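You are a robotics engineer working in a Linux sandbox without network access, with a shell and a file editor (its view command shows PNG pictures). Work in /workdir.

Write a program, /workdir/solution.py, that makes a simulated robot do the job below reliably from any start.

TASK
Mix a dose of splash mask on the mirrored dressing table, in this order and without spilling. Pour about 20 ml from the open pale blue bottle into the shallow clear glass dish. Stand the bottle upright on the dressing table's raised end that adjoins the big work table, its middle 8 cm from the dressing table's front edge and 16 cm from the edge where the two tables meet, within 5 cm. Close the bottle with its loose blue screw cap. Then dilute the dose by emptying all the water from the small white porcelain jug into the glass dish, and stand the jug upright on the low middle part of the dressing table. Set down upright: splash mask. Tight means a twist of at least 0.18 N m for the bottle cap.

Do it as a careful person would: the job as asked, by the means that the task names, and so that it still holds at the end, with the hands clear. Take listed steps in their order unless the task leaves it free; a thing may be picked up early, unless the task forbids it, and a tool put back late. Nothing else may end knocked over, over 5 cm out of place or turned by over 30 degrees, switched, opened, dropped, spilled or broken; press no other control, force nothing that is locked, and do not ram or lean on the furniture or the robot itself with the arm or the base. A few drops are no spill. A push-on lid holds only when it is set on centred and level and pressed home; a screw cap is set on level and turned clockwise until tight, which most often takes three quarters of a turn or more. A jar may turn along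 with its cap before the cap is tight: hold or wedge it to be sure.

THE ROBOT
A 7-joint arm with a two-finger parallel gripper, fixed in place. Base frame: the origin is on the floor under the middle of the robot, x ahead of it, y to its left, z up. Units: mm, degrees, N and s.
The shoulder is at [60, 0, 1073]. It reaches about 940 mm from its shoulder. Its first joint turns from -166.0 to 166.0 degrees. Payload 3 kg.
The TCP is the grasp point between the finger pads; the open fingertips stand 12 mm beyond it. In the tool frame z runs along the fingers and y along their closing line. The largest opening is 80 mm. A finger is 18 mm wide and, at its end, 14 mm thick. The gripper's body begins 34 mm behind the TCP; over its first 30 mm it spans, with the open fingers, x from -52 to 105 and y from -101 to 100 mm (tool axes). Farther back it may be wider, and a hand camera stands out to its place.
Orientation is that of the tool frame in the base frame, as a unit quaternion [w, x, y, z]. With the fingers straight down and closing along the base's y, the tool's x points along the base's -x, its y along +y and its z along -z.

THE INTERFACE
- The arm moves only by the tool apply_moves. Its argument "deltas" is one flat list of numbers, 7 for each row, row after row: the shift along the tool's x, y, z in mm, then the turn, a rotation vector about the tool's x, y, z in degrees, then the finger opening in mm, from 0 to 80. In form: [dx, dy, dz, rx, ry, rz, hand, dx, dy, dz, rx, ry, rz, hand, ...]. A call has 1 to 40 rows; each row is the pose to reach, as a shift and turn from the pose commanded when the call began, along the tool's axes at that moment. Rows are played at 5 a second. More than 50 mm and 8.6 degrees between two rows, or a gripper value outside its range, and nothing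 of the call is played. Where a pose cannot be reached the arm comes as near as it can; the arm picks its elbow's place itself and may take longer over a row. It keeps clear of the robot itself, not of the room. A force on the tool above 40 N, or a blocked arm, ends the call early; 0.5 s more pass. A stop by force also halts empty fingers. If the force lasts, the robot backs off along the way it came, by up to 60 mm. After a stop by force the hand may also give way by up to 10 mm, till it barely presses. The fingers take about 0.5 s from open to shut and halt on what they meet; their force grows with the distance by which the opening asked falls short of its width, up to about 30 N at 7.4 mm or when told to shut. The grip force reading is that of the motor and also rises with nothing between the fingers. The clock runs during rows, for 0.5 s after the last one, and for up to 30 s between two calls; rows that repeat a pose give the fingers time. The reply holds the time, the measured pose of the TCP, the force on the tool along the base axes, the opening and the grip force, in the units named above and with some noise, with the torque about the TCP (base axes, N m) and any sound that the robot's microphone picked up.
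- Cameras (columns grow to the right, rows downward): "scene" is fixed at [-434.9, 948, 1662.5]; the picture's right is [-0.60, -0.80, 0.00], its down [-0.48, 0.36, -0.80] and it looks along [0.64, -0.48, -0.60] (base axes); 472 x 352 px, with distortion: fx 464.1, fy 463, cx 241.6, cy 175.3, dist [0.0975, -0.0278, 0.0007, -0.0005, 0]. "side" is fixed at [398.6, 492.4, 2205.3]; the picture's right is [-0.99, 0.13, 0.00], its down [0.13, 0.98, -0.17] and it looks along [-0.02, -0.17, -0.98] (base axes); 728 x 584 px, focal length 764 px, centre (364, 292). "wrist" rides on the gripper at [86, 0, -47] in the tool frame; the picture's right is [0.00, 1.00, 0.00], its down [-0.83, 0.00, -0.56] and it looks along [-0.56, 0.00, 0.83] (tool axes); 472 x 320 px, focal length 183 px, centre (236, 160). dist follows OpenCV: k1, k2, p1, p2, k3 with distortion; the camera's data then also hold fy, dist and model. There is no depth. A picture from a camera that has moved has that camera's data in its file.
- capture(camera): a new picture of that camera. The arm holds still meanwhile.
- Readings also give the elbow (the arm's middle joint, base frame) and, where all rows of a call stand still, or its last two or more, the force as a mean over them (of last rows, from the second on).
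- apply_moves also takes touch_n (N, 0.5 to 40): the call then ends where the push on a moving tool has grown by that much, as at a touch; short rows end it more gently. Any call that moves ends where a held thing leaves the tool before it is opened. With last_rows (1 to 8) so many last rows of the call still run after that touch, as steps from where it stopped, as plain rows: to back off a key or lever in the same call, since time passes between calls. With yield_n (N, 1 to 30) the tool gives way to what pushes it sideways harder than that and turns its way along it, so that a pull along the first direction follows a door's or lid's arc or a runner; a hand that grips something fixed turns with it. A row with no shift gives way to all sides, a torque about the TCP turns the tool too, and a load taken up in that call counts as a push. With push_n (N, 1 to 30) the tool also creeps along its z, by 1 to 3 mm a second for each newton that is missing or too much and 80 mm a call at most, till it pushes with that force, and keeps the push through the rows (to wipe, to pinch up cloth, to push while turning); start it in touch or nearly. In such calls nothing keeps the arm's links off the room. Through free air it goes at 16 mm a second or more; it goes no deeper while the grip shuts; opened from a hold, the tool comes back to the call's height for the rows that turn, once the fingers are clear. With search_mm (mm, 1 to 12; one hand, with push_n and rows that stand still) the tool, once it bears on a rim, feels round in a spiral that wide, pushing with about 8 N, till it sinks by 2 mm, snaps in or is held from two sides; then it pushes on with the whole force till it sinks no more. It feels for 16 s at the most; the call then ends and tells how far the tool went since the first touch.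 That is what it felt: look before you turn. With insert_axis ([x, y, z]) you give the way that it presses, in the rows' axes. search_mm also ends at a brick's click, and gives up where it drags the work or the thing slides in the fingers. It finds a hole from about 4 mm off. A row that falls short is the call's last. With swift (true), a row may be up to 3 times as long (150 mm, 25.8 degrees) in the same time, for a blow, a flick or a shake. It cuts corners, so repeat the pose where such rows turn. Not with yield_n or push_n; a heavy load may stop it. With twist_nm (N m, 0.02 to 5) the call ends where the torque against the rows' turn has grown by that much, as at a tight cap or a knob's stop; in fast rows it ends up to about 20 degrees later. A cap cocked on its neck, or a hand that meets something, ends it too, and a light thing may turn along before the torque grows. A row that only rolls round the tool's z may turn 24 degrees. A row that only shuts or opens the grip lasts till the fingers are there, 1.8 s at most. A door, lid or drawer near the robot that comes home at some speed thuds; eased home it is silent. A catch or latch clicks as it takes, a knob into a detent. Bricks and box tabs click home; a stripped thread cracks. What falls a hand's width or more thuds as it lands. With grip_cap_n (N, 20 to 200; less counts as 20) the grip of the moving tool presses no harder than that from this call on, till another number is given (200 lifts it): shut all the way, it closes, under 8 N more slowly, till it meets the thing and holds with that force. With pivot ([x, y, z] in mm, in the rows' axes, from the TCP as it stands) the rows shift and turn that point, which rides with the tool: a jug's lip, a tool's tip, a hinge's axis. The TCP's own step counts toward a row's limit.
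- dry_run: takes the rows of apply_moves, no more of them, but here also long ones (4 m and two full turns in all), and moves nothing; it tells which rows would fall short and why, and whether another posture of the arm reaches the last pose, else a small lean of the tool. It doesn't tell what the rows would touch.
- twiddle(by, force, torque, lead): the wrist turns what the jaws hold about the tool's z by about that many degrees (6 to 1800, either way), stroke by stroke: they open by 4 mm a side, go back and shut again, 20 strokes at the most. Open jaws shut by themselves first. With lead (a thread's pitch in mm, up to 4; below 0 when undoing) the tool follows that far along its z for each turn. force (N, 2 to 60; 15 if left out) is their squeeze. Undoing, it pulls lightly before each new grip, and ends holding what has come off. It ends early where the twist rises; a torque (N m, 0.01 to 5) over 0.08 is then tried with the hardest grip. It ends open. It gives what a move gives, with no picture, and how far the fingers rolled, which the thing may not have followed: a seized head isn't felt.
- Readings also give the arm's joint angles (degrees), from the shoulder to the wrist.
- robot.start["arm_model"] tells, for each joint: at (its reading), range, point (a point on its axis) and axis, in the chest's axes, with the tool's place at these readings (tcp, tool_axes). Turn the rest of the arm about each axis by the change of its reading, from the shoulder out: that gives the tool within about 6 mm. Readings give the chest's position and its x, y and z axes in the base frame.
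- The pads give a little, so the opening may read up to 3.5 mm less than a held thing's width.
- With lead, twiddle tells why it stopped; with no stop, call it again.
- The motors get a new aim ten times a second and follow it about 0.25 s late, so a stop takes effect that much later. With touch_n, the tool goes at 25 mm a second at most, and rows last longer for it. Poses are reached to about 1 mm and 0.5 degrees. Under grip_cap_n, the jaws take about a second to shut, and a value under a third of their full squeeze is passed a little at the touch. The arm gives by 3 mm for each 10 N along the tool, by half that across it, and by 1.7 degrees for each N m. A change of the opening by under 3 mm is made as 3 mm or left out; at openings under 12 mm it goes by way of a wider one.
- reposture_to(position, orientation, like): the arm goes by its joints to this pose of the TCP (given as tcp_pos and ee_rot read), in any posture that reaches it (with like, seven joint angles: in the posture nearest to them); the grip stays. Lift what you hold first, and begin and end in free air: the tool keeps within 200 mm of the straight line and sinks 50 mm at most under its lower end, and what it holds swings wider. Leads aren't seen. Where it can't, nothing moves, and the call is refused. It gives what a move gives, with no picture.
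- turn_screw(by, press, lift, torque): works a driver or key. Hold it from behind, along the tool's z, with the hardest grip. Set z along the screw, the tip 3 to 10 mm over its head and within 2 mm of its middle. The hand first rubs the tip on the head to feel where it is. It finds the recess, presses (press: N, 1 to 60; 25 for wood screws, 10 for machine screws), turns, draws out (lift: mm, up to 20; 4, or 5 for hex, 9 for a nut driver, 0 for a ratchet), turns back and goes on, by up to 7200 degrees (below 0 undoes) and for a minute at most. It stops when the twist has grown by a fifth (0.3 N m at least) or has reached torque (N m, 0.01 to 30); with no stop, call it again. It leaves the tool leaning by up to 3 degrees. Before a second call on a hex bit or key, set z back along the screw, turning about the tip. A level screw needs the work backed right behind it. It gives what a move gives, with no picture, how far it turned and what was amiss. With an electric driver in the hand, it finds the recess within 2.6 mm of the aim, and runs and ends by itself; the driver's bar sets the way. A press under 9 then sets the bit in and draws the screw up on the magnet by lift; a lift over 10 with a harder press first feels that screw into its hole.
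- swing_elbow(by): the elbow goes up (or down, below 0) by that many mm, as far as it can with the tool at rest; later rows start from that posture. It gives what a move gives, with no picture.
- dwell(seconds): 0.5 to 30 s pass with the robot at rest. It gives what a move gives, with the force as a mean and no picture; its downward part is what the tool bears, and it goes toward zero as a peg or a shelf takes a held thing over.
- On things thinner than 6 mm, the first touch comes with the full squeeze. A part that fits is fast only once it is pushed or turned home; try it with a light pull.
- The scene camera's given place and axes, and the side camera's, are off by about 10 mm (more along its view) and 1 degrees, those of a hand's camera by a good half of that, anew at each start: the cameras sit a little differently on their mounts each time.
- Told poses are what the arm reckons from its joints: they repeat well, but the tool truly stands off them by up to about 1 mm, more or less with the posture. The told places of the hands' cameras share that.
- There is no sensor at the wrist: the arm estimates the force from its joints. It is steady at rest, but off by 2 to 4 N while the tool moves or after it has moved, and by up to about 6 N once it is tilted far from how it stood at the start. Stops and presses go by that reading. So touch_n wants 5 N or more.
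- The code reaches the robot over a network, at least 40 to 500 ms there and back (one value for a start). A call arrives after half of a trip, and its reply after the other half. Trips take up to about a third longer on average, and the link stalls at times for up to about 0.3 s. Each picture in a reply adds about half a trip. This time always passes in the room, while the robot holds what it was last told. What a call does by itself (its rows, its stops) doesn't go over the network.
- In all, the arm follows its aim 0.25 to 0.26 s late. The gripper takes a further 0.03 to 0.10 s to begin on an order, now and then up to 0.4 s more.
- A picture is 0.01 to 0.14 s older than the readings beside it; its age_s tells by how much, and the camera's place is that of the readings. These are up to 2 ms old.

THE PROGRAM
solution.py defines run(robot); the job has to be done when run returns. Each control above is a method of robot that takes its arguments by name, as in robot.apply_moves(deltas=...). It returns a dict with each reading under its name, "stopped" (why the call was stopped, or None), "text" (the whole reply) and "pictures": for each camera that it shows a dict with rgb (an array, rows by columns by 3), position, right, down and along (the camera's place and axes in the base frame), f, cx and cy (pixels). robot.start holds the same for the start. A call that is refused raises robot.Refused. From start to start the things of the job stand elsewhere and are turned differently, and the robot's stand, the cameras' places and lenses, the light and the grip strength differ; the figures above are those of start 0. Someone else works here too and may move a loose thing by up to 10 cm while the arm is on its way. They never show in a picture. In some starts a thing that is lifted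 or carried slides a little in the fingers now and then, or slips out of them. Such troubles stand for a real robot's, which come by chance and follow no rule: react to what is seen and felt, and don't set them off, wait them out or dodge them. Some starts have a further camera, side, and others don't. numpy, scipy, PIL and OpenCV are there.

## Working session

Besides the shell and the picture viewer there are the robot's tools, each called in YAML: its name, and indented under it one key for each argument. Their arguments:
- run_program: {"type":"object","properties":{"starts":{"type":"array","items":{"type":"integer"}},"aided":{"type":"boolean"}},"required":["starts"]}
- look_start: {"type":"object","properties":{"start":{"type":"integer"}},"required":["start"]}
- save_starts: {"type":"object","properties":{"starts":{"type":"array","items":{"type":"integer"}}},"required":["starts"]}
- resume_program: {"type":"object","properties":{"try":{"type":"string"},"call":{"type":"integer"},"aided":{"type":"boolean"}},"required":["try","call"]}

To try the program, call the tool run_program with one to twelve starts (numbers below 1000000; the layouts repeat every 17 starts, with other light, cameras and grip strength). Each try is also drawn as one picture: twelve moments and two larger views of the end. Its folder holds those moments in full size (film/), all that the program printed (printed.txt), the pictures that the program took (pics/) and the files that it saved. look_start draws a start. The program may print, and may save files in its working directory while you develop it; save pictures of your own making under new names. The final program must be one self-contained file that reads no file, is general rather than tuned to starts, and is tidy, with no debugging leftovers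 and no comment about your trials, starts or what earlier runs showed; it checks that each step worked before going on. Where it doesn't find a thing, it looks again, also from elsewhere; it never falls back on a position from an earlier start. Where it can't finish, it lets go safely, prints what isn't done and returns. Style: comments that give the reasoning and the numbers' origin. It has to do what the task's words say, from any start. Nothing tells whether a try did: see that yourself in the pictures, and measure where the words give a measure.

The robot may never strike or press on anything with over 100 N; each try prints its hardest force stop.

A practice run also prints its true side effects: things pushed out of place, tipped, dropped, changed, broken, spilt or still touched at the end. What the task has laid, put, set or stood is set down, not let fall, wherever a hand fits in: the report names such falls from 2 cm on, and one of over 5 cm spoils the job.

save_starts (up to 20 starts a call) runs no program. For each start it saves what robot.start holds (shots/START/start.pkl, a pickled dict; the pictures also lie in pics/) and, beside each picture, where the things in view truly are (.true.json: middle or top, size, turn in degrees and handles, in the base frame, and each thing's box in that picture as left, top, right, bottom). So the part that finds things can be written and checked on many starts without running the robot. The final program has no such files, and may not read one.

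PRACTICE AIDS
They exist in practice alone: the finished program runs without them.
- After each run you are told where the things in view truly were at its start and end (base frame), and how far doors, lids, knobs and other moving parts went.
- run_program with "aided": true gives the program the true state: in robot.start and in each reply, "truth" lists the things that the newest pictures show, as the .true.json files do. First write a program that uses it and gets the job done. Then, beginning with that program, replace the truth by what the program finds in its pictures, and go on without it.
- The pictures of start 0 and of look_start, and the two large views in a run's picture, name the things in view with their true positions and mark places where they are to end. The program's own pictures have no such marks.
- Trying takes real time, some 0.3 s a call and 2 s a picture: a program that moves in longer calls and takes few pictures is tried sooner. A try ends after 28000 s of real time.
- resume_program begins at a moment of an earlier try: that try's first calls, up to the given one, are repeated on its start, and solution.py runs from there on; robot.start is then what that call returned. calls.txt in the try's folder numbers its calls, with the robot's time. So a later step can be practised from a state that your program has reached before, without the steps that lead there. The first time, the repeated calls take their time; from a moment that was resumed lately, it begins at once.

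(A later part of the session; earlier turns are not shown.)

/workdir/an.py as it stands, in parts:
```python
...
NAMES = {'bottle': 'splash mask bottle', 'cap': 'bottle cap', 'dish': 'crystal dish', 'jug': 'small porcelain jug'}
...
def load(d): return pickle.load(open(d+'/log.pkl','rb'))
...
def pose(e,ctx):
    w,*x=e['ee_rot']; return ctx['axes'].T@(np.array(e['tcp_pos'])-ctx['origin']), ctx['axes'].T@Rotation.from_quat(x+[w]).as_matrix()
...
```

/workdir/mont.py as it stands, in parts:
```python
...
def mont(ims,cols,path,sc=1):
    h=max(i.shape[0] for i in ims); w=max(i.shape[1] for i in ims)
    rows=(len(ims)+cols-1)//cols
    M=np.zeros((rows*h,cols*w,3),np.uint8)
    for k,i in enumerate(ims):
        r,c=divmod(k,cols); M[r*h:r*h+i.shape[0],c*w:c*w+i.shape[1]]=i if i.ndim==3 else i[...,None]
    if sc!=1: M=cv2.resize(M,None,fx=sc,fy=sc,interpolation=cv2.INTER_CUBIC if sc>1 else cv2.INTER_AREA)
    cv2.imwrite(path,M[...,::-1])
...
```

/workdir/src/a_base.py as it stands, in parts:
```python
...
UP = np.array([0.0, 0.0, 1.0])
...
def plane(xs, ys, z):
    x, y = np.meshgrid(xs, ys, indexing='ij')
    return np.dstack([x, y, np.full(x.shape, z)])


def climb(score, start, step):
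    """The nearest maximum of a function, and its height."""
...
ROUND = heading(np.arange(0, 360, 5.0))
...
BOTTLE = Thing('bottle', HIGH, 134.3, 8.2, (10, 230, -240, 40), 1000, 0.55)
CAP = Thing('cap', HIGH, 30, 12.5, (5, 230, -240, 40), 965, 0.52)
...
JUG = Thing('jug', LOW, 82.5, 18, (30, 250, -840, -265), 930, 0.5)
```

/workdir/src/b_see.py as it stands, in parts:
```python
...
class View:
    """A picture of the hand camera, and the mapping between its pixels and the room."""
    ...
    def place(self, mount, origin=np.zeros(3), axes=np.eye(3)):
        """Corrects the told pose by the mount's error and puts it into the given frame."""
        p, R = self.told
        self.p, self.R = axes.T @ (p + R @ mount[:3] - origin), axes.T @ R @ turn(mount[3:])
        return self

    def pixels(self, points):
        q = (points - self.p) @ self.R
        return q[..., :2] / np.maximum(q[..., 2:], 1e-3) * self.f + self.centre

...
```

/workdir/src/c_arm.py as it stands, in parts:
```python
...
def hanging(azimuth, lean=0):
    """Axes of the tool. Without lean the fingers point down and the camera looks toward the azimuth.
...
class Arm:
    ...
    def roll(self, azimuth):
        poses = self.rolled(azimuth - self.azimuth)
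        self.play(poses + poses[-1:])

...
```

```bash
cd /workdir && cat > slide.py <<'E'
from an import *
for d in sorted(glob.glob('runs/'+sys.argv[1])):
    st,L=load(d); print(d); h=None; ctx=[e[4] for e in L if e[0]=='note'][0]
    for e in L:
        if e[0]=='note' and e[2]=='hold' and (h is None): h=e[3][0]; last=None; t0=None
        if e[0]=='call' and h and 'tcp_pos' in e[4]:
            r=e[4]; t=r['truth'].get(NAMES[h['thing']])
            if r['opening']>h['opening']+8: h=None; continue
            if not t: continue
            p,R=pose(r,ctx); c=R.T@(ctx['axes'].T@(np.array(t['centre'])-ctx['origin'])-p)
            A=hanging(180,h['upright']).T; v=np.r_[c,t['tilt']-np.degrees(np.arccos(min(1,(R@A)[2,2])))]
            if t0 is None: t0=r['clock']; pp=p
            if last is None: last=v; print('  ',h['thing'],'taken',e[1],'t %.0f'%t0,'grip',r['grasp_force'],end='')
            elif abs(v-last).max()>2.2: print('\n      call',e[1],'+%.0fs'%(r['clock']-t0),'moved',(p-pp).round(),'tilt',t['tilt'],'change',v-last,'o',r['opening'],end=''); last=v
            pp=p
    print()
E
python slide.py '02[078]*'
```

```text
runs/020_start0
   bottle taken 44 t 87 grip 30.1   cap taken 85 t 158 grip 29.8   jug taken 206 t 351 grip 29.8   jug taken 226 t 392 grip 30.1
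runs/020_start4
   bottle taken 44 t 75 grip 20.9   cap taken 85 t 136 grip 20.7   jug taken 173 t 252 grip 21.1   jug taken 192 t 279 grip 21.0
runs/027_start1
   bottle taken 43 t 87 grip 21.7   cap taken 79 t 151 grip 21.3
runs/027_start2
   bottle taken 43 t 75 grip 30.9   cap taken 82 t 134 grip 31.0   jug taken 175 t 265 grip 31.4   jug taken 194 t 296 grip 31.1
      call 196 +6s moved [  3. 374.   4.] tilt 71 change [ 1.6  0.2 -2.   6.2] o 27.2
runs/027_start3
   bottle taken 43 t 84 grip 27.3   cap taken 81 t 150 grip 28.1
runs/027_start5
   bottle taken 43 t 80 grip 41.8   cap taken 81 t 142 grip 42.2   jug taken 177 t 286 grip 41.9   jug taken 197 t 325 grip 41.6
runs/027_start6
   bottle taken 43 t 78 grip 25.0   cap taken 81 t 139 grip 24.9   jug taken 170 t 271 grip 25.2   jug taken 188 t 300 grip 24.3
runs/027_start7
   bottle taken 43 t 85 grip 40.6
      call 53 +18s moved [ 2. -1. 10.] tilt 59 change [ 0.4  0.4  1.6 -2.7] o 40.8
      call 55 +23s moved [ 29. -29.  24.] tilt 3 change [-0.5 -0.5 -0.   5.8] o 40.8   cap taken 80 t 149 grip 40.6   jug taken 197 t 336 grip 41.0   jug taken 215 t 364 grip 40.8
runs/028_start10
   bottle taken 43 t 82 grip 43.1   cap taken 80 t 144 grip 43.1   jug taken 184 t 286 grip 43.1   jug taken 204 t 325 grip 42.0
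runs/028_start11
   bottle taken 43 t 80 grip 42.8
      call 45 +6s moved [-137. -104.  -49.] tilt 54 change [-1.1  0.3 -0.7  3.9] o 40.9   cap taken 80 t 138 grip 42.8   jug taken 213 t 303 grip 42.7
      call 215 +7s moved [-113.  -10.    2.] tilt 0 change [-11.1   0.2  10.5   0.2] o 36.3   jug taken 253 t 368 grip 42.8   jug taken 271 t 393 grip 42.7
      call 286 +26s moved [  45. -258.   -6.] tilt 7 change [ 2.5 -0.3 -0.4  4.3] o 27.1
runs/028_start12
   bottle taken 43 t 72 grip 26.3   cap taken 82 t 129 grip 27.3   jug taken 224 t 287 grip 27.4   jug taken 244 t 322 grip 26.7
runs/028_start13
   bottle taken 43 t 77 grip 34.3   cap taken 82 t 138 grip 34.5   jug taken 188 t 269 grip 34.2
      call 190 +6s moved [  4. 126.   1.] tilt 2 change [ 0.7 -2.  10.   2. ] o 36.4   jug taken 207 t 303 grip 33.7
      call 209 +6s moved [ -9. 339.  -9.] tilt 69 change [-0.1 -0.2 -1.3  4.6] o 27.3
      call 222 +26s moved [  44. -257.   -8.] tilt 8 change [ 0.9 -0.6  0.8  3.5] o 27.0
      call 224 +28s moved [ -33. -104.    5.] tilt 11 change [-0.3  0.7 -1.   3. ] o 26.8
runs/028_start8
   bottle taken 43 t 69 grip 43.0   cap taken 80 t 121 grip 43.2   jug taken 182 t 234 grip 43.1
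      call 184 +9s moved [-97. 156.  -1.] tilt 3 change [ 1.3 -2.6  1.7  1.5] o 36.1   jug taken 221 t 293 grip 42.6   jug taken 239 t 315 grip 42.4
      call 241 +5s moved [ 11. 308. -10.] tilt 70 change [-0.2  0.2 -1.   5.1] o 27.1
runs/028_start9
   bottle taken 43 t 85 grip 23.9
      call 55 +24s moved [ 30. -30.   9.] tilt 3 change [-0.7 -0.5 -0.1  2.8] o 40.8   cap taken 82 t 152 grip 24.0   jug taken 237 t 362 grip 24.0   jug taken 257 t 402 grip 24.0
      call 259 +6s moved [  4. 338.  -8.] tilt 69 change [ 3.6 -0.3 -1.9  0.3] o 27.4
```

```bash
cd /workdir && cat > moved.py <<'E'
from an import *
for d in sorted(glob.glob('runs/'+sys.argv[1])):
    st,L=load(d); seen={}; out=[]
    def key(t):
        return t['name']
    for e in [('call',0,'',{},dict(truth={t['name']:t for t in st.get('truth',[])},clock=0,tcp_pos=st['tcp_pos'],opening=80))]+L:
        if e[0]!='call': continue
        for n,t in e[4]['truth'].items():
            if 'centre' not in t or n=='jar lid': continue
            c=np.array(t['centre'])
            if n in seen and np.linalg.norm(c-seen[n][0])>4 and not seen[n][1]:
                near=np.linalg.norm(c-e[4].get('tcp_pos',np.zeros(3)))
                if near>75 or n not in NAMES.values(): out.append(f"{n} call {e[1]} t {e[4].get('clock')} by {c-seen[n][0]} hand {near:.0f} (last seen {seen[n][2]})")
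                else: seen[n]=(c,True,e[1]); continue
            seen[n]=(c,seen[n][1] if n in seen else False,e[1])
    print(d,out)
E
python moved.py '0[12][078]*' 2>&1 | cut -c1-250
```

```text
Traceback (most recent call last):
  File "/workdir/moved.py", line 3, in <module>
    st,L=load(d); seen={}; out=[]
    ^^^^
ValueError: too many values to unpack (expected 2)
```

```bash
cd /workdir && python moved.py '02[078]*' 2>&1 | cut -c1-250; ls runs/017_start0; python - <<'E'
import pickle
L=pickle.load(open('/workdir/runs/017_start0/log.pkl','rb')); print(type(L),len(L),type(L[0]),L[0].keys() if isinstance(L[0],dict) else '')
E
```

```text
runs/020_start0 []
runs/020_start4 ['gold beaded ring call 59 t None by [  0.   0. -71.] hand 1139 (last seen 58)', 'gold beaded ring call 60 t 98.8 by [ 0.  0. 71.] hand 228 (last seen 59)']
runs/027_start1 []
runs/027_start2 []
runs/027_start3 []
runs/027_start5 []
runs/027_start6 []
runs/027_start7 []
runs/028_start10 []
runs/028_start11 []
runs/028_start12 ['gold beaded ring call 247 t None by [  0.   0. -71.] hand 1103 (last seen 246)', 'gold beaded ring call 249 t 330.7 by [ 0.  0. 71.] hand 207 (last seen 248)']
runs/028_start13 []
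runs/028_start8 ['gold beaded ring call 56 t None by [  0.   0. -71.] hand 1102 (last seen 55)', 'gold beaded ring call 57 t 89.3 by [ 0.  0. 71.] hand 204 (last seen 56)', 'gold beaded ring call 242 t None by [  0.   0. -71.] hand 1102 (last seen 24
runs/028_start9 []
calls.txt
data.pkl
film
film.png
pics
printed.txt
solution.pyTraceback (most recent call last):
  File "<stdin>", line 2, in <module>
FileNotFoundError: [Errno 2] No such file or directory: '/workdir/runs/017_start0/log.pkl'
```

```bash
cd /workdir && cat > holdpics.py <<'E'
from an import *
from mont import mont
ims=[]
for spec in sys.argv[1:]:
    d,nums=spec.split(':'); nums=[int(n) for n in nums.split(',')]
    st,L=load('runs/'+d)
    for e in L:
        if e[0]=='call' and e[1] in nums:
            im=e[4]['picture']['rgb'].copy(); cv2.putText(im,f'{d[9:]}:{e[1]}',(5,15),0,0.5,(255,0,0),1); ims.append(im)
mont(ims,3,'v/a.png')
E
python holdpics.py 028_start11:42,46,79,212,217,270 028_start13:81,187,192,206,210,226
```

```text
(no output)
```

View /workdir/v/a.png

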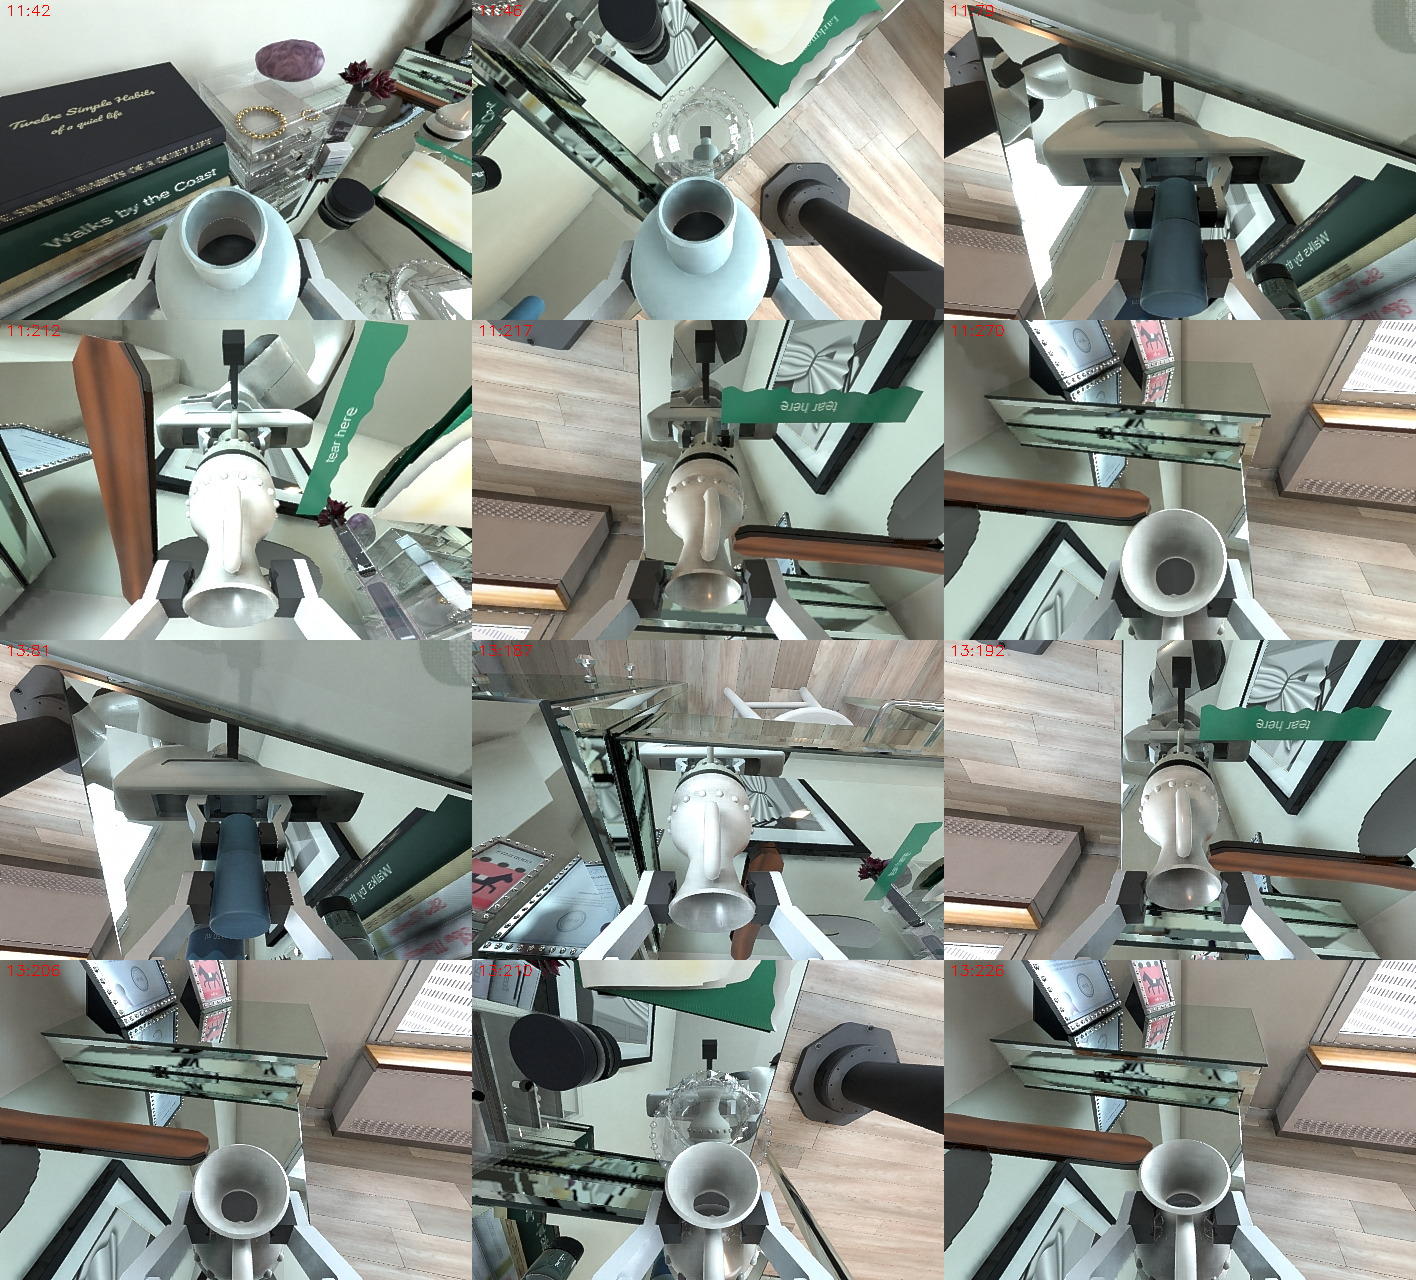

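```bash
cd /workdir && cat > h1.py <<'E'
from an import *
import itertools,time
from mont import mont
RINGS={'bottle':((8.0,0),(10.6,0)),'jug':((18,0),(20,0)),'cap':((12.4,0),)}
TH={'bottle':BOTTLE,'jug':JUG,'cap':CAP}
def curve_score(view,pts,w=1.0):
    uv=view.pixels(pts); t=np.roll(uv,1,-2)-np.roll(uv,-1,-2); n=t[...,::-1]*[1,-1]; n*=w/np.linalg.norm(n,axis=-1,keepdims=True)
    a,b=(cv2.remap(view.tones,(uv+s).astype(np.float32).reshape(-1,72,2),None,cv2.INTER_LINEAR,borderMode=cv2.BORDER_REPLICATE) for s in (n,-n))
    ch=np.linalg.norm((a-b)*[1,2,2],axis=-1); return (ch/(ch+0.075*w)).mean(-1)
def rings(name,x):
    A=hanging(180,x[3]).T
    return np.array([x[:3]+(r*ROUND+h*UP)@A.T for r,h in RINGS[name]])
def fit(view,name,x0,reach=12):
    best=[]
    for da in (-8,-4,0,4,8):
        base=rings(name,x0+[0,0,0,da]); g=np.array([(a,0,b) for a in np.arange(-reach,reach+.1,1) for b in np.arange(-reach,reach+.1,1)])
        s=sum(curve_score(view,r+g[:,None],1.5) for r in base); best.append((s.max(),tuple(x0+[*g[s.argmax()],da])))
    return max((climb(lambda x:curve_score(view,rings(name,x)).mean(),b[1],[.5,.5,.5,2]) for b in sorted(best)[-2:]),key=lambda r:r[1])
def samples(pat):
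    for d in sorted(glob.glob('runs/'+pat)):
        st,L=load(d); pics={e[1]:e[4] for e in L if e[0]=='call' and 'picture' in e[4]}; ref=None; first=False
        for e in L:
            if e[0]=='note' and e[2]=='take': first=True
            if e[0]=='note' and e[2]=='hold':
                h,_,p,R,o=e[3][:5]; ctx=e[4]; v=View(pics[e[1]]['picture']).place(ctx['mount'],ctx['origin'],ctx['axes']); name=h['thing']
                if first: cam=R.T@(v.p-p),R.T@v.R
                v.p,v.R=cam; A=hanging(180,h['upright']).T; t=ctx['T'][NAMES[name]]
                c=R.T@(ctx['axes'].T@(np.array(t['centre'])-ctx['origin'])-p)
                yield d[5:],e[1],name+('S' if h['upright']>40 else 'T'),first,v,np.r_[h['foot']+A@[0,0,TH[name].height],h['upright']],np.r_[c,t['tilt']-np.degrees(np.arccos(min(1,(R@A)[2,2])))]
                first=False
if __name__=='__main__':
    ims=[]; out=[]
    for d,n,name,first,v,x0,tr in samples(sys.argv[1]):
        if name!=sys.argv[2]: continue
        x,s=fit(v,name[:-1],x0)
        if first:
            xr,trr=x,tr; print(d,n,name,'ref',x-x0,'%.2f'%s)
            im=cv2.resize(v.rgb[160:,156:316],None,fx=2,fy=2,interpolation=cv2.INTER_CUBIC)
            for r in rings(name[:-1],x):
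                for u in v.pixels(r)[::2]: im[int(np.clip((u[1]+.5-160)*2,0,319)),int((u[0]+.5-156)*2)]=(255,0,0)
            ims.append(im)
        elif abs(x-xr).max()>1 or abs(tr-trr).max()>2.2: print('      ',n,x-xr,'%.2f'%s,' true',tr-trr)
    mont(ims[:12],4,'v/a.png')
E
time python h1.py '02[78]*' bottleS
```

```text
027_start1 42 bottleS ref [-1.3  1.   5.6  2.4] 0.62
       46 [-1.  -0.7 -1.4  8.7] 0.61  true [0.5 0.4 0.7 0.4]
       56 [ 1.6 -0.2 -1.9  7.6] 0.64  true [ 0.3  0.6  0.4 -0. ]
       59 [ 9.2 -0.4  6.   5.8] 0.63  true [-0.2  0.5  0.7 -0. ]
027_start2 42 bottleS ref [-7.8  0.2  7.7  0.1] 0.65
       44 [ 3.2 -0.  -2.2  8.7] 0.66  true [ 0.6  1.1 -0.1  0.2]
       56 [ 3.  -0.1 -2.1  8.2] 0.68  true [-0.   0.7 -0.1  0.3]
       59 [ 2.2 -0.1 -1.5  5.8] 0.64  true [-0.2  0.8 -0.1  0.3]
027_start3 42 bottleS ref [-6.4 -0.2  5.7 -9.8] 0.58
       44 [-1.7  1.5  4.9  7.4] 0.62  true [-0.4 -0.1  2.3  1. ]
       46 [-1.2  1.2  4.5  8.2] 0.65  true [-0.1 -0.6  2.1  0.4]
       56 [ 0.5  0.5  2.6 14. ] 0.62  true [-0.6 -0.9  1.5  1.1]
       59 [-4.1  0.5  7.5  0.8] 0.61  true [-0.5 -0.7  1.6  1. ]
027_start5 42 bottleS ref [-6.1  0.3  7.5 -5.1] 0.61
       44 [ 1.4  0.5 -1.   5.3] 0.62  true [-0.4 -0.1 -0.5  0. ]
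       56 [-0.4 -0.2  0.  -5.1] 0.62  true [-0.1  0.6 -0.7 -0.1]
       59 [ 0.5  0.2 -0.2 -2.5] 0.65  true [-0.6  0.1 -0.9  0.3]
027_start6 42 bottleS ref [-4.7  0.8  6.8  5.1] 0.67
       46 [-0.5 -0.2  0.2 -1.4] 0.66  true [-0.8  0.3  0.5 -0.5]
       56 [-2.2 -0.3  1.4 -5.9] 0.65  true [ 0.1 -0.2 -0.6 -0.9]
027_start7 42 bottleS ref [-3.5 -0.5  6.5  8.4] 0.64
       44 [ -5.3   0.    4.5 -14.3] 0.65  true [-0.3 -0.1 -0.4 -0. ]
       46 [ -5.    0.1   3.9 -13.9] 0.64  true [ 0.2  0.4 -0.3  0.3]
       56 [ -3.5   0.1  -1.3 -11.5] 0.65  true [-0.4 -0.2  1.2  3.1]
       59 [-3.3  0.1 -1.5 -5.9] 0.61  true [-0.3  0.2  1.   3. ]
028_start10 42 bottleS ref [-8.   0.2 10.  -3.8] 0.67
       44 [ 2.2  0.5 -2.5  7.8] 0.67  true [-0.1  0.7 -0.5  0. ]
       56 [-2.6  0.4  0.8 -6.3] 0.68  true [-0.2  0.3  0.6  1. ]
       59 [-4.3  0.4  1.1  6.7] 0.69  true [-0.2  0.5  0.8  1. ]
028_start11 42 bottleS ref [-3.7 -0.6  5.4 10.2] 0.60
       44 [ 1.3  0.6 -0.6  0.2] 0.58  true [ 0.2 -0.1  0.3  0. ]
       46 [  1.    0.5   2.  -13.2] 0.60  true [-0.9  0.1 -0.4  4. ]
       56 [ 1.5  0.9  2.4 -2.7] 0.59  true [-1.4 -0.5  0.6  4.6]
       59 [ 14.7   0.8  -2.4 -18.2] 0.60  true [-0.7 -0.7  0.3  4.6]
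028_start12 42 bottleS ref [-4.   0.   3.9  8.3] 0.63
       44 [  2.5  -0.   -4.5 -10.3] 0.63  true [-0.3  0.4  0.6 -0.1]
       46 [-0.8  1.   0.4 -1.8] 0.66  true [-0.1 -1.  -1.   0.2]
       59 [ 7.7 -0.2  8.7 -1.2] 0.62  true [ 0.2 -0.7  0.   0.1]
028_start13 42 bottleS ref [-0.6  0.5  3.3  4.3] 0.60
       44 [-0.5 -0.6 -0.1 -1.9] 0.58  true [ 0.   0.6 -0.7  0.1]
       46 [-0.3 -0.4 -0.3  3.9] 0.58  true [ 0.8  0.1 -0.5 -0.7]
       56 [ 0.2 -0.3 -1.1  6. ] 0.59  true [-0.1 -0.  -0.6 -0.2]
       59 [ 7.6 -0.1  8.6 -4.6] 0.61  true [-0.2 -0.2  0.   0. ]
028_start8 42 bottleS ref [-6.8 -0.6  4.3  7.9] 0.68
       44 [ 0.7  0.1 -0.5  1.6] 0.68  true [-0.4 -0.6 -0.7 -0. ]
       46 [-1.5 -0.3  1.2 -3.2] 0.66  true [-0.  -0.3  0.3 -0.6]
       56 [-1.3 -0.   1.  -2.7] 0.66  true [-0.2 -0.1  0.2  0.1]
       59 [-0.9 -0.3  0.8 -1.2] 0.64  true [ 0.   0.2 -0.2 -1.1]
028_start9 42 bottleS ref [-8.   0.3 11.  -8.9] 0.64
       44 [ 6.2 -0.1 -4.  13. ] 0.66  true [ 0.2  0.8 -0.4 -0. ]
       46 [ 0.5  1.3  1.3 11.3] 0.68  true [ 0.5 -0.1 -1.1 -0.1]
       56 [-1.5  0.2 -4.2 -5. ] 0.63  true [-0.5  0.3 -0.5  2.8]
       59 [15.9 -0.1 -1.9 17.3] 0.62  true [-0.4 -0.   0.1  2.8]
real	0m3.828s
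user	0m3.888s
sys	0m0.140s
```

View /workdir/v/a.png

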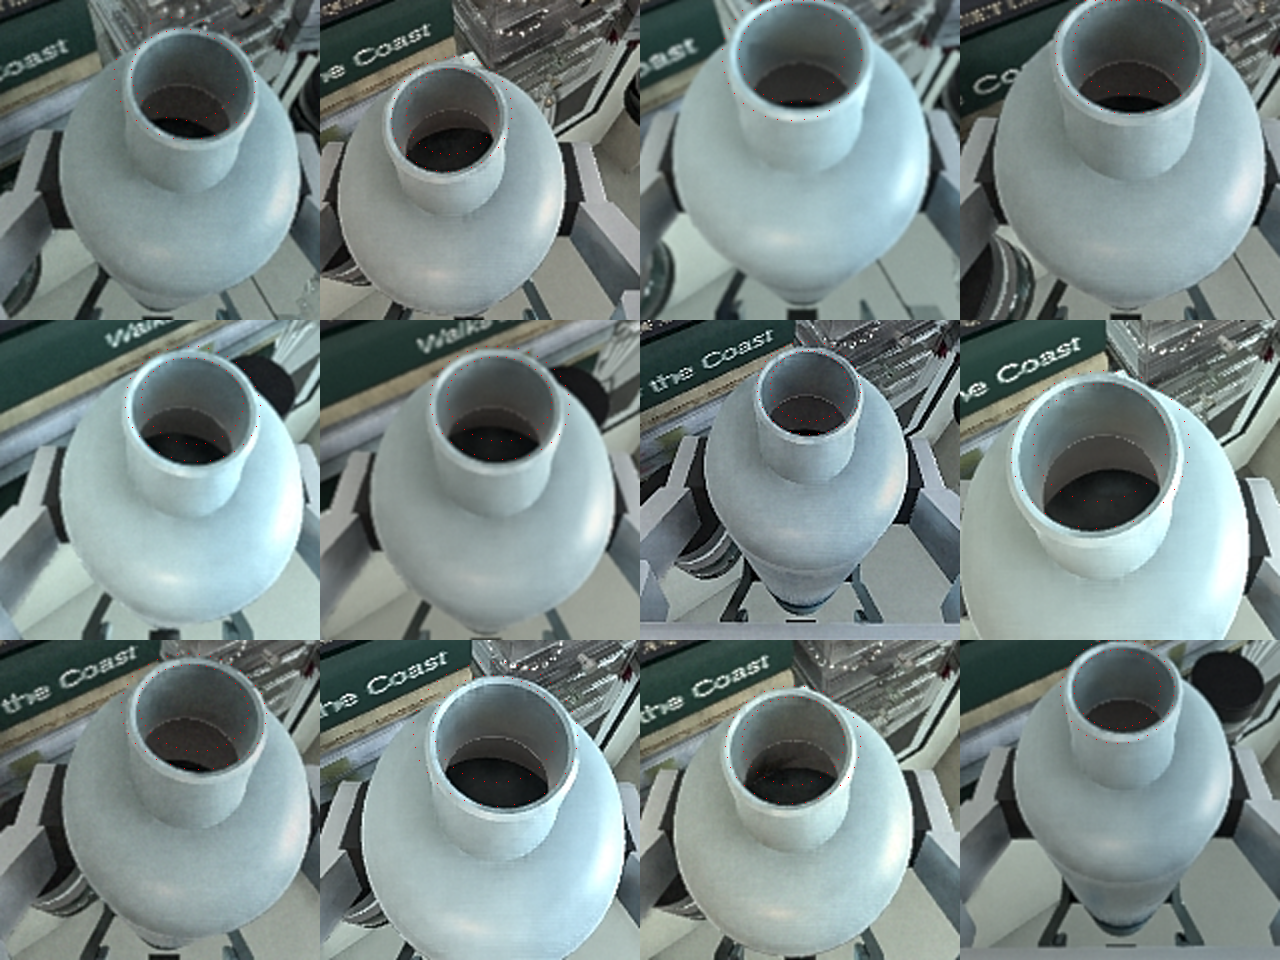

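```bash
cd /workdir && cat > h2.py <<'E'
from h1 import *
ims=[]
for name0,r0 in (('bottleS',8.3),('jugS',19),('jugT',19),('capT',12.4)):
    k=0
    for d,n,name,first,v,x0,tr in samples('028*'):
        if name!=name0 or not first or k>=4: continue
        k+=1; A=hanging(180,x0[3]).T
        g=plane(np.linspace(1.5*r0,-1.5*r0,300),np.linspace(1.5*r0,-1.5*r0,300),0)
        uv=v.pixels(x0[:3]+g@A.T).astype(np.float32); im=cv2.remap(v.rgb,uv,None,cv2.INTER_CUBIC)
        for a in range(0,360,10): im[int(150+100*np.cos(np.radians(a))),int(150+100*np.sin(np.radians(a)))]=(255,0,0)
        ims.append(im)
mont(ims,4,'v/a.png')
E
python h2.py
```

```text
(no output)
```

View /workdir/v/a.png

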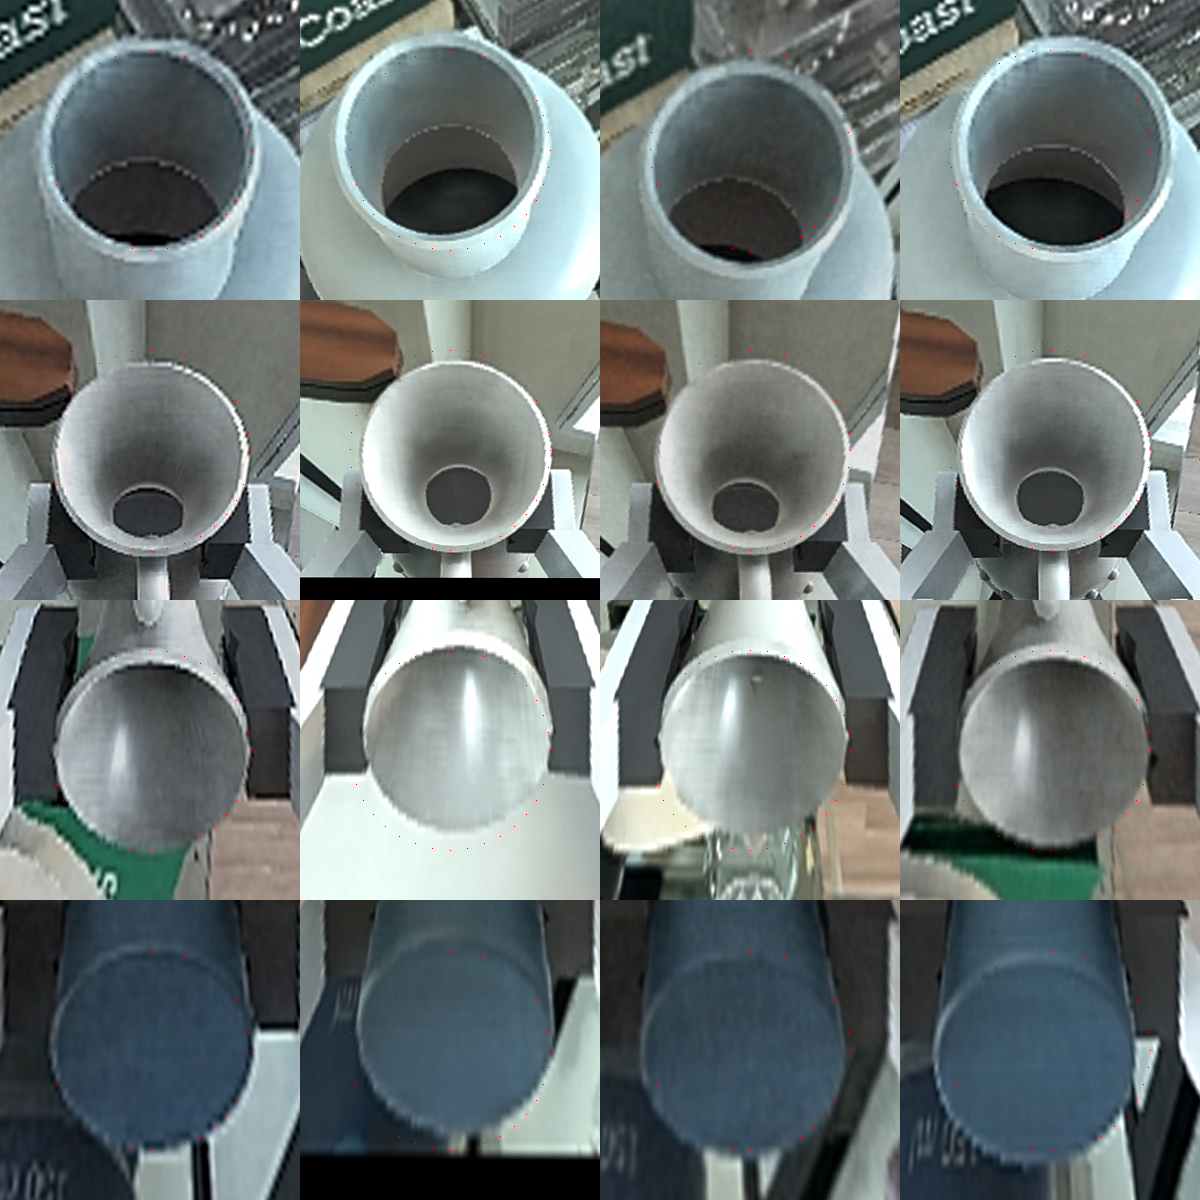

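```bash
cd /workdir && python - <<'E'
s=open('h1.py').read()
s=s.replace("RINGS={'bottle':((8.0,0),(10.6,0)),'jug':((18,0),(20,0)),'cap':((12.4,0),)}","RINGS={'bottle':((8.2,0),),'jug':((18.2,0),),'cap':((12.4,0),)}")
s=s.replace("ch=np.linalg.norm((a-b)*[1,2,2],axis=-1); return","ch=np.linalg.norm((a-b)*[1,2,2],axis=-1) if sys.argv[2][0]!='b' else np.maximum((b-a)[...,0]*SG,0); return").replace("TH={","SG=float(sys.argv[3]) if len(sys.argv)>3 else 1\nTH={")
open('h1.py','w').write(s)
E
python h1.py '02[78]*' bottleS 1 | head -8;python h1.py '02[78]*' bottleS -1 | head -8
```

```text
027_start1 42 bottleS ref [ 5.4  1.  -3.1 -0.9] 0.65
       44 [-0.6  0.2  0.6 -1.1] 0.65  true [-0.2  0.7  0.9 -0.1]
       46 [ -7.   -0.4   6.5 -22. ] 0.40  true [0.5 0.4 0.7 0.4]
       56 [-8.6 -0.9 10.4 -1.9] 0.37  true [ 0.3  0.6  0.4 -0. ]
       59 [ 1.9 -1.8 15.5 11. ] 0.40  true [-0.2  0.5  0.7 -0. ]
027_start2 42 bottleS ref [ 1.6 -0.2  5.2  5.4] 0.43
       44 [  3.1   1.1  -8.9 -12.1] 0.60  true [ 0.6  1.1 -0.1  0.2]
       46 [ 1.4  0.5 -7.1 -8.9] 0.45  true [ 0.8  1.1 -0.1 -0.2]
027_start1 42 bottleS ref [-10.9   0.3  12.1 -10.4] 0.51
       44 [-0.8  0.2 -0.4 17.5] 0.51  true [-0.2  0.7  0.9 -0.1]
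       46 [ -1.3   0.3 -10.    3.7] 0.53  true [0.5 0.4 0.7 0.4]
       56 [  1.1   0.3  -0.8 -19.1] 0.56  true [ 0.3  0.6  0.4 -0. ]
       59 [ 12.2   1.4 -11.1  14.9] 0.85  true [-0.2  0.5  0.7 -0. ]
027_start2 42 bottleS ref [-1.   0.1  0.8  1.3] 0.85
       46 [ 1.4  0.4 -1.   3.9] 0.86  true [ 0.8  1.1 -0.1 -0.2]
       59 [ 0.3  0.  -0.3  1.1] 0.86  true [-0.2  0.8 -0.1  0.3]
```

```bash
cd /workdir && python - <<'E'
s=open('h1.py').read()
a=s.index('def fit('); b=s.index('def samples')
s=s[:a]+'''def fit(view,name,x0,reach=12):
    best=[]
    g=np.array([(a,y,b) for a in np.arange(-reach,reach+.1,1) for y in (-1.5,-.75,0,.75,1.5) for b in np.arange(-reach,reach+.1,1)])
    for da in (-12,-6,0,6,12):
        base=rings(name,x0+[0,0,0,da])
        s=sum(curve_score(view,r+g[:,None],2.5) for r in base); best.append((s.max(),tuple(x0+[*g[s.argmax()],da])))
    x=max(best)[1]
    for w in (2.5,1.2): x,s=climb(lambda x:curve_score(view,rings(name,x),w).mean(),x,[.5,.5,.5,2])
    return x,s
'''+s[b:]
open('h1.py','w').write(s)
E
python h1.py '02[78]*' bottleS -1; python h1.py '02[78]*' jugS
```

```text
027_start1 42 bottleS ref [0.3 1.7 1.8 2.1] 0.84
       46 [ 0.9  0.1 -0.8  2. ] 0.84  true [0.5 0.4 0.7 0.4]
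       56 [-0.2  0.   0.1 -1. ] 0.85  true [ 0.3  0.6  0.4 -0. ]
       59 [-0.4 -0.   0.4 -1.4] 0.85  true [-0.2  0.5  0.7 -0. ]
027_start2 42 bottleS ref [-1.1  0.1  0.8  0.6] 0.84
       44 [-0.2 -0.1  0.1 -1.5] 0.85  true [ 0.6  1.1 -0.1  0.2]
       46 [ 1.3  0.4 -0.9  4. ] 0.85  true [ 0.8  1.1 -0.1 -0.2]
       56 [ 0.8  0.2 -0.6  2. ] 0.86  true [-0.   0.7 -0.1  0.3]
       59 [ 1.2  0.2 -0.8  3.6] 0.86  true [-0.2  0.8 -0.1  0.3]
027_start3 42 bottleS ref [-0.9  1.1 -0.4  0.9] 0.81
       44 [-0.6 -0.3  2.   0.4] 0.81  true [-0.4 -0.1  2.3  1. ]
       46 [ 0.4 -0.1  1.   2.9] 0.82  true [-0.1 -0.6  2.1  0.4]
       56 [-0.6 -0.3  1.9  0.2] 0.82  true [-0.6 -0.9  1.5  1.1]
       59 [-0.6 -0.3  1.9  0.2] 0.83  true [-0.5 -0.7  1.6  1. ]
027_start5 42 bottleS ref [-0.6  0.5  0.  -0.2] 0.83
       46 [ 1.4  0.3 -1.4  4.1] 0.83  true [ 0.1  0.6 -0.8  0.3]
027_start6 42 bottleS ref [-0.6  0.1  1.2  0.6] 0.84
       46 [ 1.6  0.1 -1.4  4.8] 0.84  true [-0.8  0.3  0.5 -0.5]
       56 [ 1.1 -0.1 -1.1  2.6] 0.84  true [ 0.1 -0.2 -0.6 -0.9]
027_start7 42 bottleS ref [-0.5 -1.2  1.8  1.4] 0.83
       46 [ 1.3  0.2 -1.2  3.6] 0.84  true [ 0.2  0.4 -0.3  0.3]
       56 [-0.1  0.2 -3.6  1.4] 0.84  true [-0.4 -0.2  1.2  3.1]
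       59 [-0.2  0.2 -3.5  0.8] 0.83  true [-0.3  0.2  1.   3. ]
028_start10 42 bottleS ref [-0.2 -0.   0.1 -0.5] 0.86
       44 [ 0.8  0.  -0.6  3.3] 0.86  true [-0.1  0.7 -0.5  0. ]
       46 [ 0.8  0.1 -0.6  3.1] 0.87  true [ 0.   0.4 -0.6  0.2]
       56 [ 0.3  0.1 -0.9  1.6] 0.87  true [-0.2  0.3  0.6  1. ]
       59 [-1.5  0.   0.7 -4.9] 0.86  true [-0.2  0.5  0.8  1. ]
028_start11 42 bottleS ref [-1.1 -0.9  1.8  0.5] 0.82
       46 [0.1 0.1 4.6 4.9] 0.82  true [-0.9  0.1 -0.4  4. ]
       56 [-0.2  0.   4.8  3.8] 0.83  true [-1.4 -0.5  0.6  4.6]
       59 [0.  0.1 4.7 4.6] 0.84  true [-0.7 -0.7  0.3  4.6]
028_start12 42 bottleS ref [-1.9  0.1 -0.1  0.6] 0.83
       46 [ 1.4  0.1 -1.3  3.8] 0.85  true [-0.1 -1.  -1.   0.2]
028_start13 42 bottleS ref [-0.6  1.3  0.7 -0. ] 0.84
       46 [-0.2 -0.1  0.2 -1. ] 0.81  true [ 0.8  0.1 -0.5 -0.7]
028_start8 42 bottleS ref [-2.9 -1.1 -0.5 -0.4] 0.85
       44 [ 0.3  0.  -0.2  1.2] 0.84  true [-0.4 -0.6 -0.7 -0. ]
       46 [ 1.4  0.3 -1.   4.8] 0.84  true [-0.  -0.3  0.3 -0.6]
       56 [ 1.3  0.3 -1.   4.7] 0.85  true [-0.2 -0.1  0.2  0.1]
028_start9 42 bottleS ref [-1.2  1.4  3.4  1. ] 0.85
       46 [ 0.8  0.1 -1.   2.5] 0.86  true [ 0.5 -0.1 -1.1 -0.1]
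       56 [-0.7  0.2 -4.3 -0.8] 0.86  true [-0.5  0.3 -0.5  2.8]
       59 [-1.6  0.1 -3.6 -3.4] 0.86  true [-0.4 -0.   0.1  2.8]
027_start2 193 jugS ref [ 1.7 -0.2 -2.3 -1.5] 0.85
       197 [ 1.1 -0.2  2.4  7. ] 0.82  true [ 1.4  0.9 -2.   6.2]
       200 [ 0.3 -0.   2.8  7.1] 0.87  true [ 1.   0.3 -2.1  6.4]
       202 [ 0.4 -0.   2.7  7.3] 0.86  true [ 1.2  0.6 -1.2  6.3]
       204 [1.  0.1 2.4 7.9] 0.86  true [ 0.7  0.9 -2.   6.3]
       206 [ 0.6 -0.   2.6  7.3] 0.86  true [ 0.5  0.6 -1.9  6.3]
       208 [ 0.5 -0.   2.6  7.3] 0.86  true [ 0.5  0.6 -1.9  6.3]
       210 [0.5 0.1 2.8 6.7] 0.82  true [ 0.8  1.1 -1.8  5.9]
       213 [ 0.9 -0.1  2.4  7.8] 0.84  true [ 0.3  0.6 -2.1  5.9]
027_start5 196 jugS ref [ 0.9  0.4 -1.9 -0.3] 0.83
       198 [-0.2  0.   0.1 -1.4] 0.83  true [-0.2 -0.2 -0.2  0.1]
       213 [-1.   0.2  0.5 -2.5] 0.82  true [-0.  -0.4 -0.3  1. ]
027_start6 187 jugS ref [ 0.9 -0.8 -0.7 -1.5] 0.81
       194 [ 0.3 -0.1 -0.2  2.1] 0.83  true [-0.7  0.1  0.6  0.4]
       196 [ 0.  -0.  -0.1  1.1] 0.82  true [-0.4  0.4  1.   1. ]
       200 [ 0. -0. -0.  1.] 0.83  true [-1.2  0.2  0.2  1. ]
       202 [ 0.1 -0.  -0.   1.1] 0.82  true [-1.2  0.2  0.2  1. ]
       204 [-0.6  0.2  0.4 -1.6] 0.81  true [ 0.3  0.2  0.  -0.1]
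027_start7 214 jugS ref [ 1.9 -1.1 -3.1  0.3] 0.83
       231 [-1.5  0.3  0.9 -3.3] 0.82  true [ 0.2  0.2 -0.4  0.7]
028_start10 203 jugS ref [ 1.4  0.  -3.2 -0.8] 0.85
       205 [0.1 0.1 1.4 2.9] 0.84  true [ 0.7 -0.6 -0.4  3.1]
       207 [-0.2  0.2  1.5  2.6] 0.84  true [ 0.1  0.1 -1.   3.7]
       210 [-0.2  0.1  1.5  3.4] 0.87  true [ 0.4  0.2 -0.6  3.6]
       212 [-0.4  0.1  1.7  2.8] 0.86  true [-0.2  0.6 -1.   3.6]
       214 [-0.5  0.1  1.8  2.7] 0.86  true [ 0.5  0.5 -0.3  3.6]
       216 [-0.2  0.2  1.6  3. ] 0.86  true [ 0.4  0.6 -0.8  3.6]
       218 [-0.3  0.2  1.6  2.9] 0.86  true [ 0.4  0.6 -0.8  3.6]
       220 [-0.5  0.3  1.8  2.7] 0.82  true [ 0.   0.1 -0.9  4.3]
       223 [-0.1  0.1  1.6  2.4] 0.84  true [ 0.7  0.  -0.6  4.3]
028_start11 270 jugS ref [-0.6  1.1 -1.2 -3.2] 0.83
       272 [-1.2 -0.1  1.   5.9] 0.85  true [-1.6  0.1 -0.1  3. ]
       274 [-1.4 -0.1  1.1  5.3] 0.81  true [-1.5 -0.3 -1.   4.6]
       277 [-0.6 -0.1  0.7  8.4] 0.85  true [-1.9 -0.3 -0.8  4.6]
       279 [-0.7 -0.1  0.8  7.8] 0.85  true [-1.9 -0.5 -0.9  3.8]
       281 [-0.6 -0.1  0.8  7.8] 0.86  true [-1.4 -0.5 -1.1  3.8]
       283 [-1.2  0.   1.   6.8] 0.87  true [-1.1 -0.2 -1.3  3.8]
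       285 [-1.1  0.   0.9  6.8] 0.87  true [-1.1 -0.2 -1.3  3.8]
       287 [1.4 0.1 3.2 8.5] 0.83  true [ 0.8 -0.2 -0.5  7.3]
       290 [ 2.  -0.   3.   9.7] 0.81  true [ 1.5  0.2 -0.3  7.4]
028_start12 243 jugS ref [ 0.8  0.4 -2.4 -1.9] 0.80
       245 [ 1.  -0.1 -0.6  2.4] 0.82  true [ 0.3 -0.6  0.2  0.1]
       250 [ 0.7 -0.  -0.4  2.5] 0.84  true [ 0.7 -1.  -0.6  0.2]
       252 [ 0.4  0.1 -0.3  1.9] 0.83  true [ 0.4 -0.8 -0.3  0.2]
       254 [ 0.3  0.1 -0.2  1.5] 0.83  true [ 0.4 -0.4 -0.9  0.2]
       256 [ 0.3  0.1 -0.2  1.4] 0.83  true [-0.3 -1.  -0.4  0.2]
       258 [ 0.3  0.1 -0.2  1.4] 0.83  true [ 0.5 -1.6 -0.3  0.2]
028_start13 206 jugS ref [ 0.2  0.8 -1.2 -1.8] 0.82
       210 [0.7 0.1 2.3 5.5] 0.82  true [ 0.4  0.3 -1.4  4.6]
       213 [ 1.  -0.1  2.2  6.4] 0.84  true [ 0.6  0.  -0.8  4.6]
       215 [0.8 0.  2.3 5.7] 0.85  true [ 0.3  0.3 -1.1  4.6]
       217 [0.7 0.1 2.3 5.4] 0.85  true [ 1.   0.2 -1.5  4.6]
       219 [-1.8 -0.4  3.8  0. ] 0.82  true [ 1.1  0.5 -1.   4.6]
       221 [-1.7 -0.5  3.8  0.8] 0.82  true [ 1.1  0.5 -1.   4.6]
       223 [ 0.7 -0.   4.5  7.8] 0.79  true [ 0.3 -0.3 -0.4  8.1]
       226 [ 1.3  0.   5.6 11.8] 0.81  true [ 0.8 -0.4 -1.2 11.2]
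028_start8 238 jugS ref [ 0.4  0.8 -1.6 -2.4] 0.83
       242 [0.6 0.1 2.1 6.1] 0.84  true [ 0.7 -0.2 -1.2  5.2]
       245 [ 1.3 -0.   1.7  7.5] 0.84  true [ 0.5 -0.9 -1.9  5.5]
       247 [1.3 0.  1.7 7.9] 0.83  true [ 0.  -0.4 -1.1  5.5]
       249 [ 1.2 -0.   1.7  7.6] 0.83  true [ 1.2 -0.2 -0.9  5.5]
       251 [-2.3 -0.8  4.   2.5] 0.79  true [ 0.7 -0.1 -1.1  5.5]
       253 [ 1.8 -0.1  1.3  8.9] 0.83  true [ 0.7 -0.1 -1.1  5.5]
       255 [0.1 0.2 2.5 4.7] 0.82  true [ 0.5 -0.2 -1.3  4.9]
       258 [0.5 0.1 2.3 5.6] 0.83  true [ 0.1 -0.8 -1.7  4.9]
028_start9 256 jugS ref [ 2.1  0.7 -0.2 -0.6] 0.82
       258 [-3.1  0.1  1.5  4.5] 0.81  true [-3.3  0.  -0.1  3.9]
       260 [-3.3 -0.4  3.9 -0.4] 0.80  true [ 0.4 -0.3 -2.   3.2]
       263 [-0.1  0.1  1.6  3.5] 0.86  true [ 0.5 -0.1 -1.7  4. ]
       265 [-0.1  0.2  1.6  3.8] 0.85  true [ 0.6  0.5 -2.1  4. ]
       267 [-0.1  0.1  1.6  3.7] 0.86  true [ 0.3 -0.6 -1.7  4. ]
       269 [-0.1  0.1  1.6  3.4] 0.85  true [ 0.7  0.2 -1.6  4. ]
       271 [-0.2  0.1  1.7  3.3] 0.85  true [ 0.7  0.2 -1.6  4. ]
       273 [-1.1  0.4  2.4  1.8] 0.80  true [ 0.2 -0.1 -0.6  3.9]
       276 [-0.   0.1  1.5  3.5] 0.81  true [ 0.1  0.2 -1.   3.9]
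```

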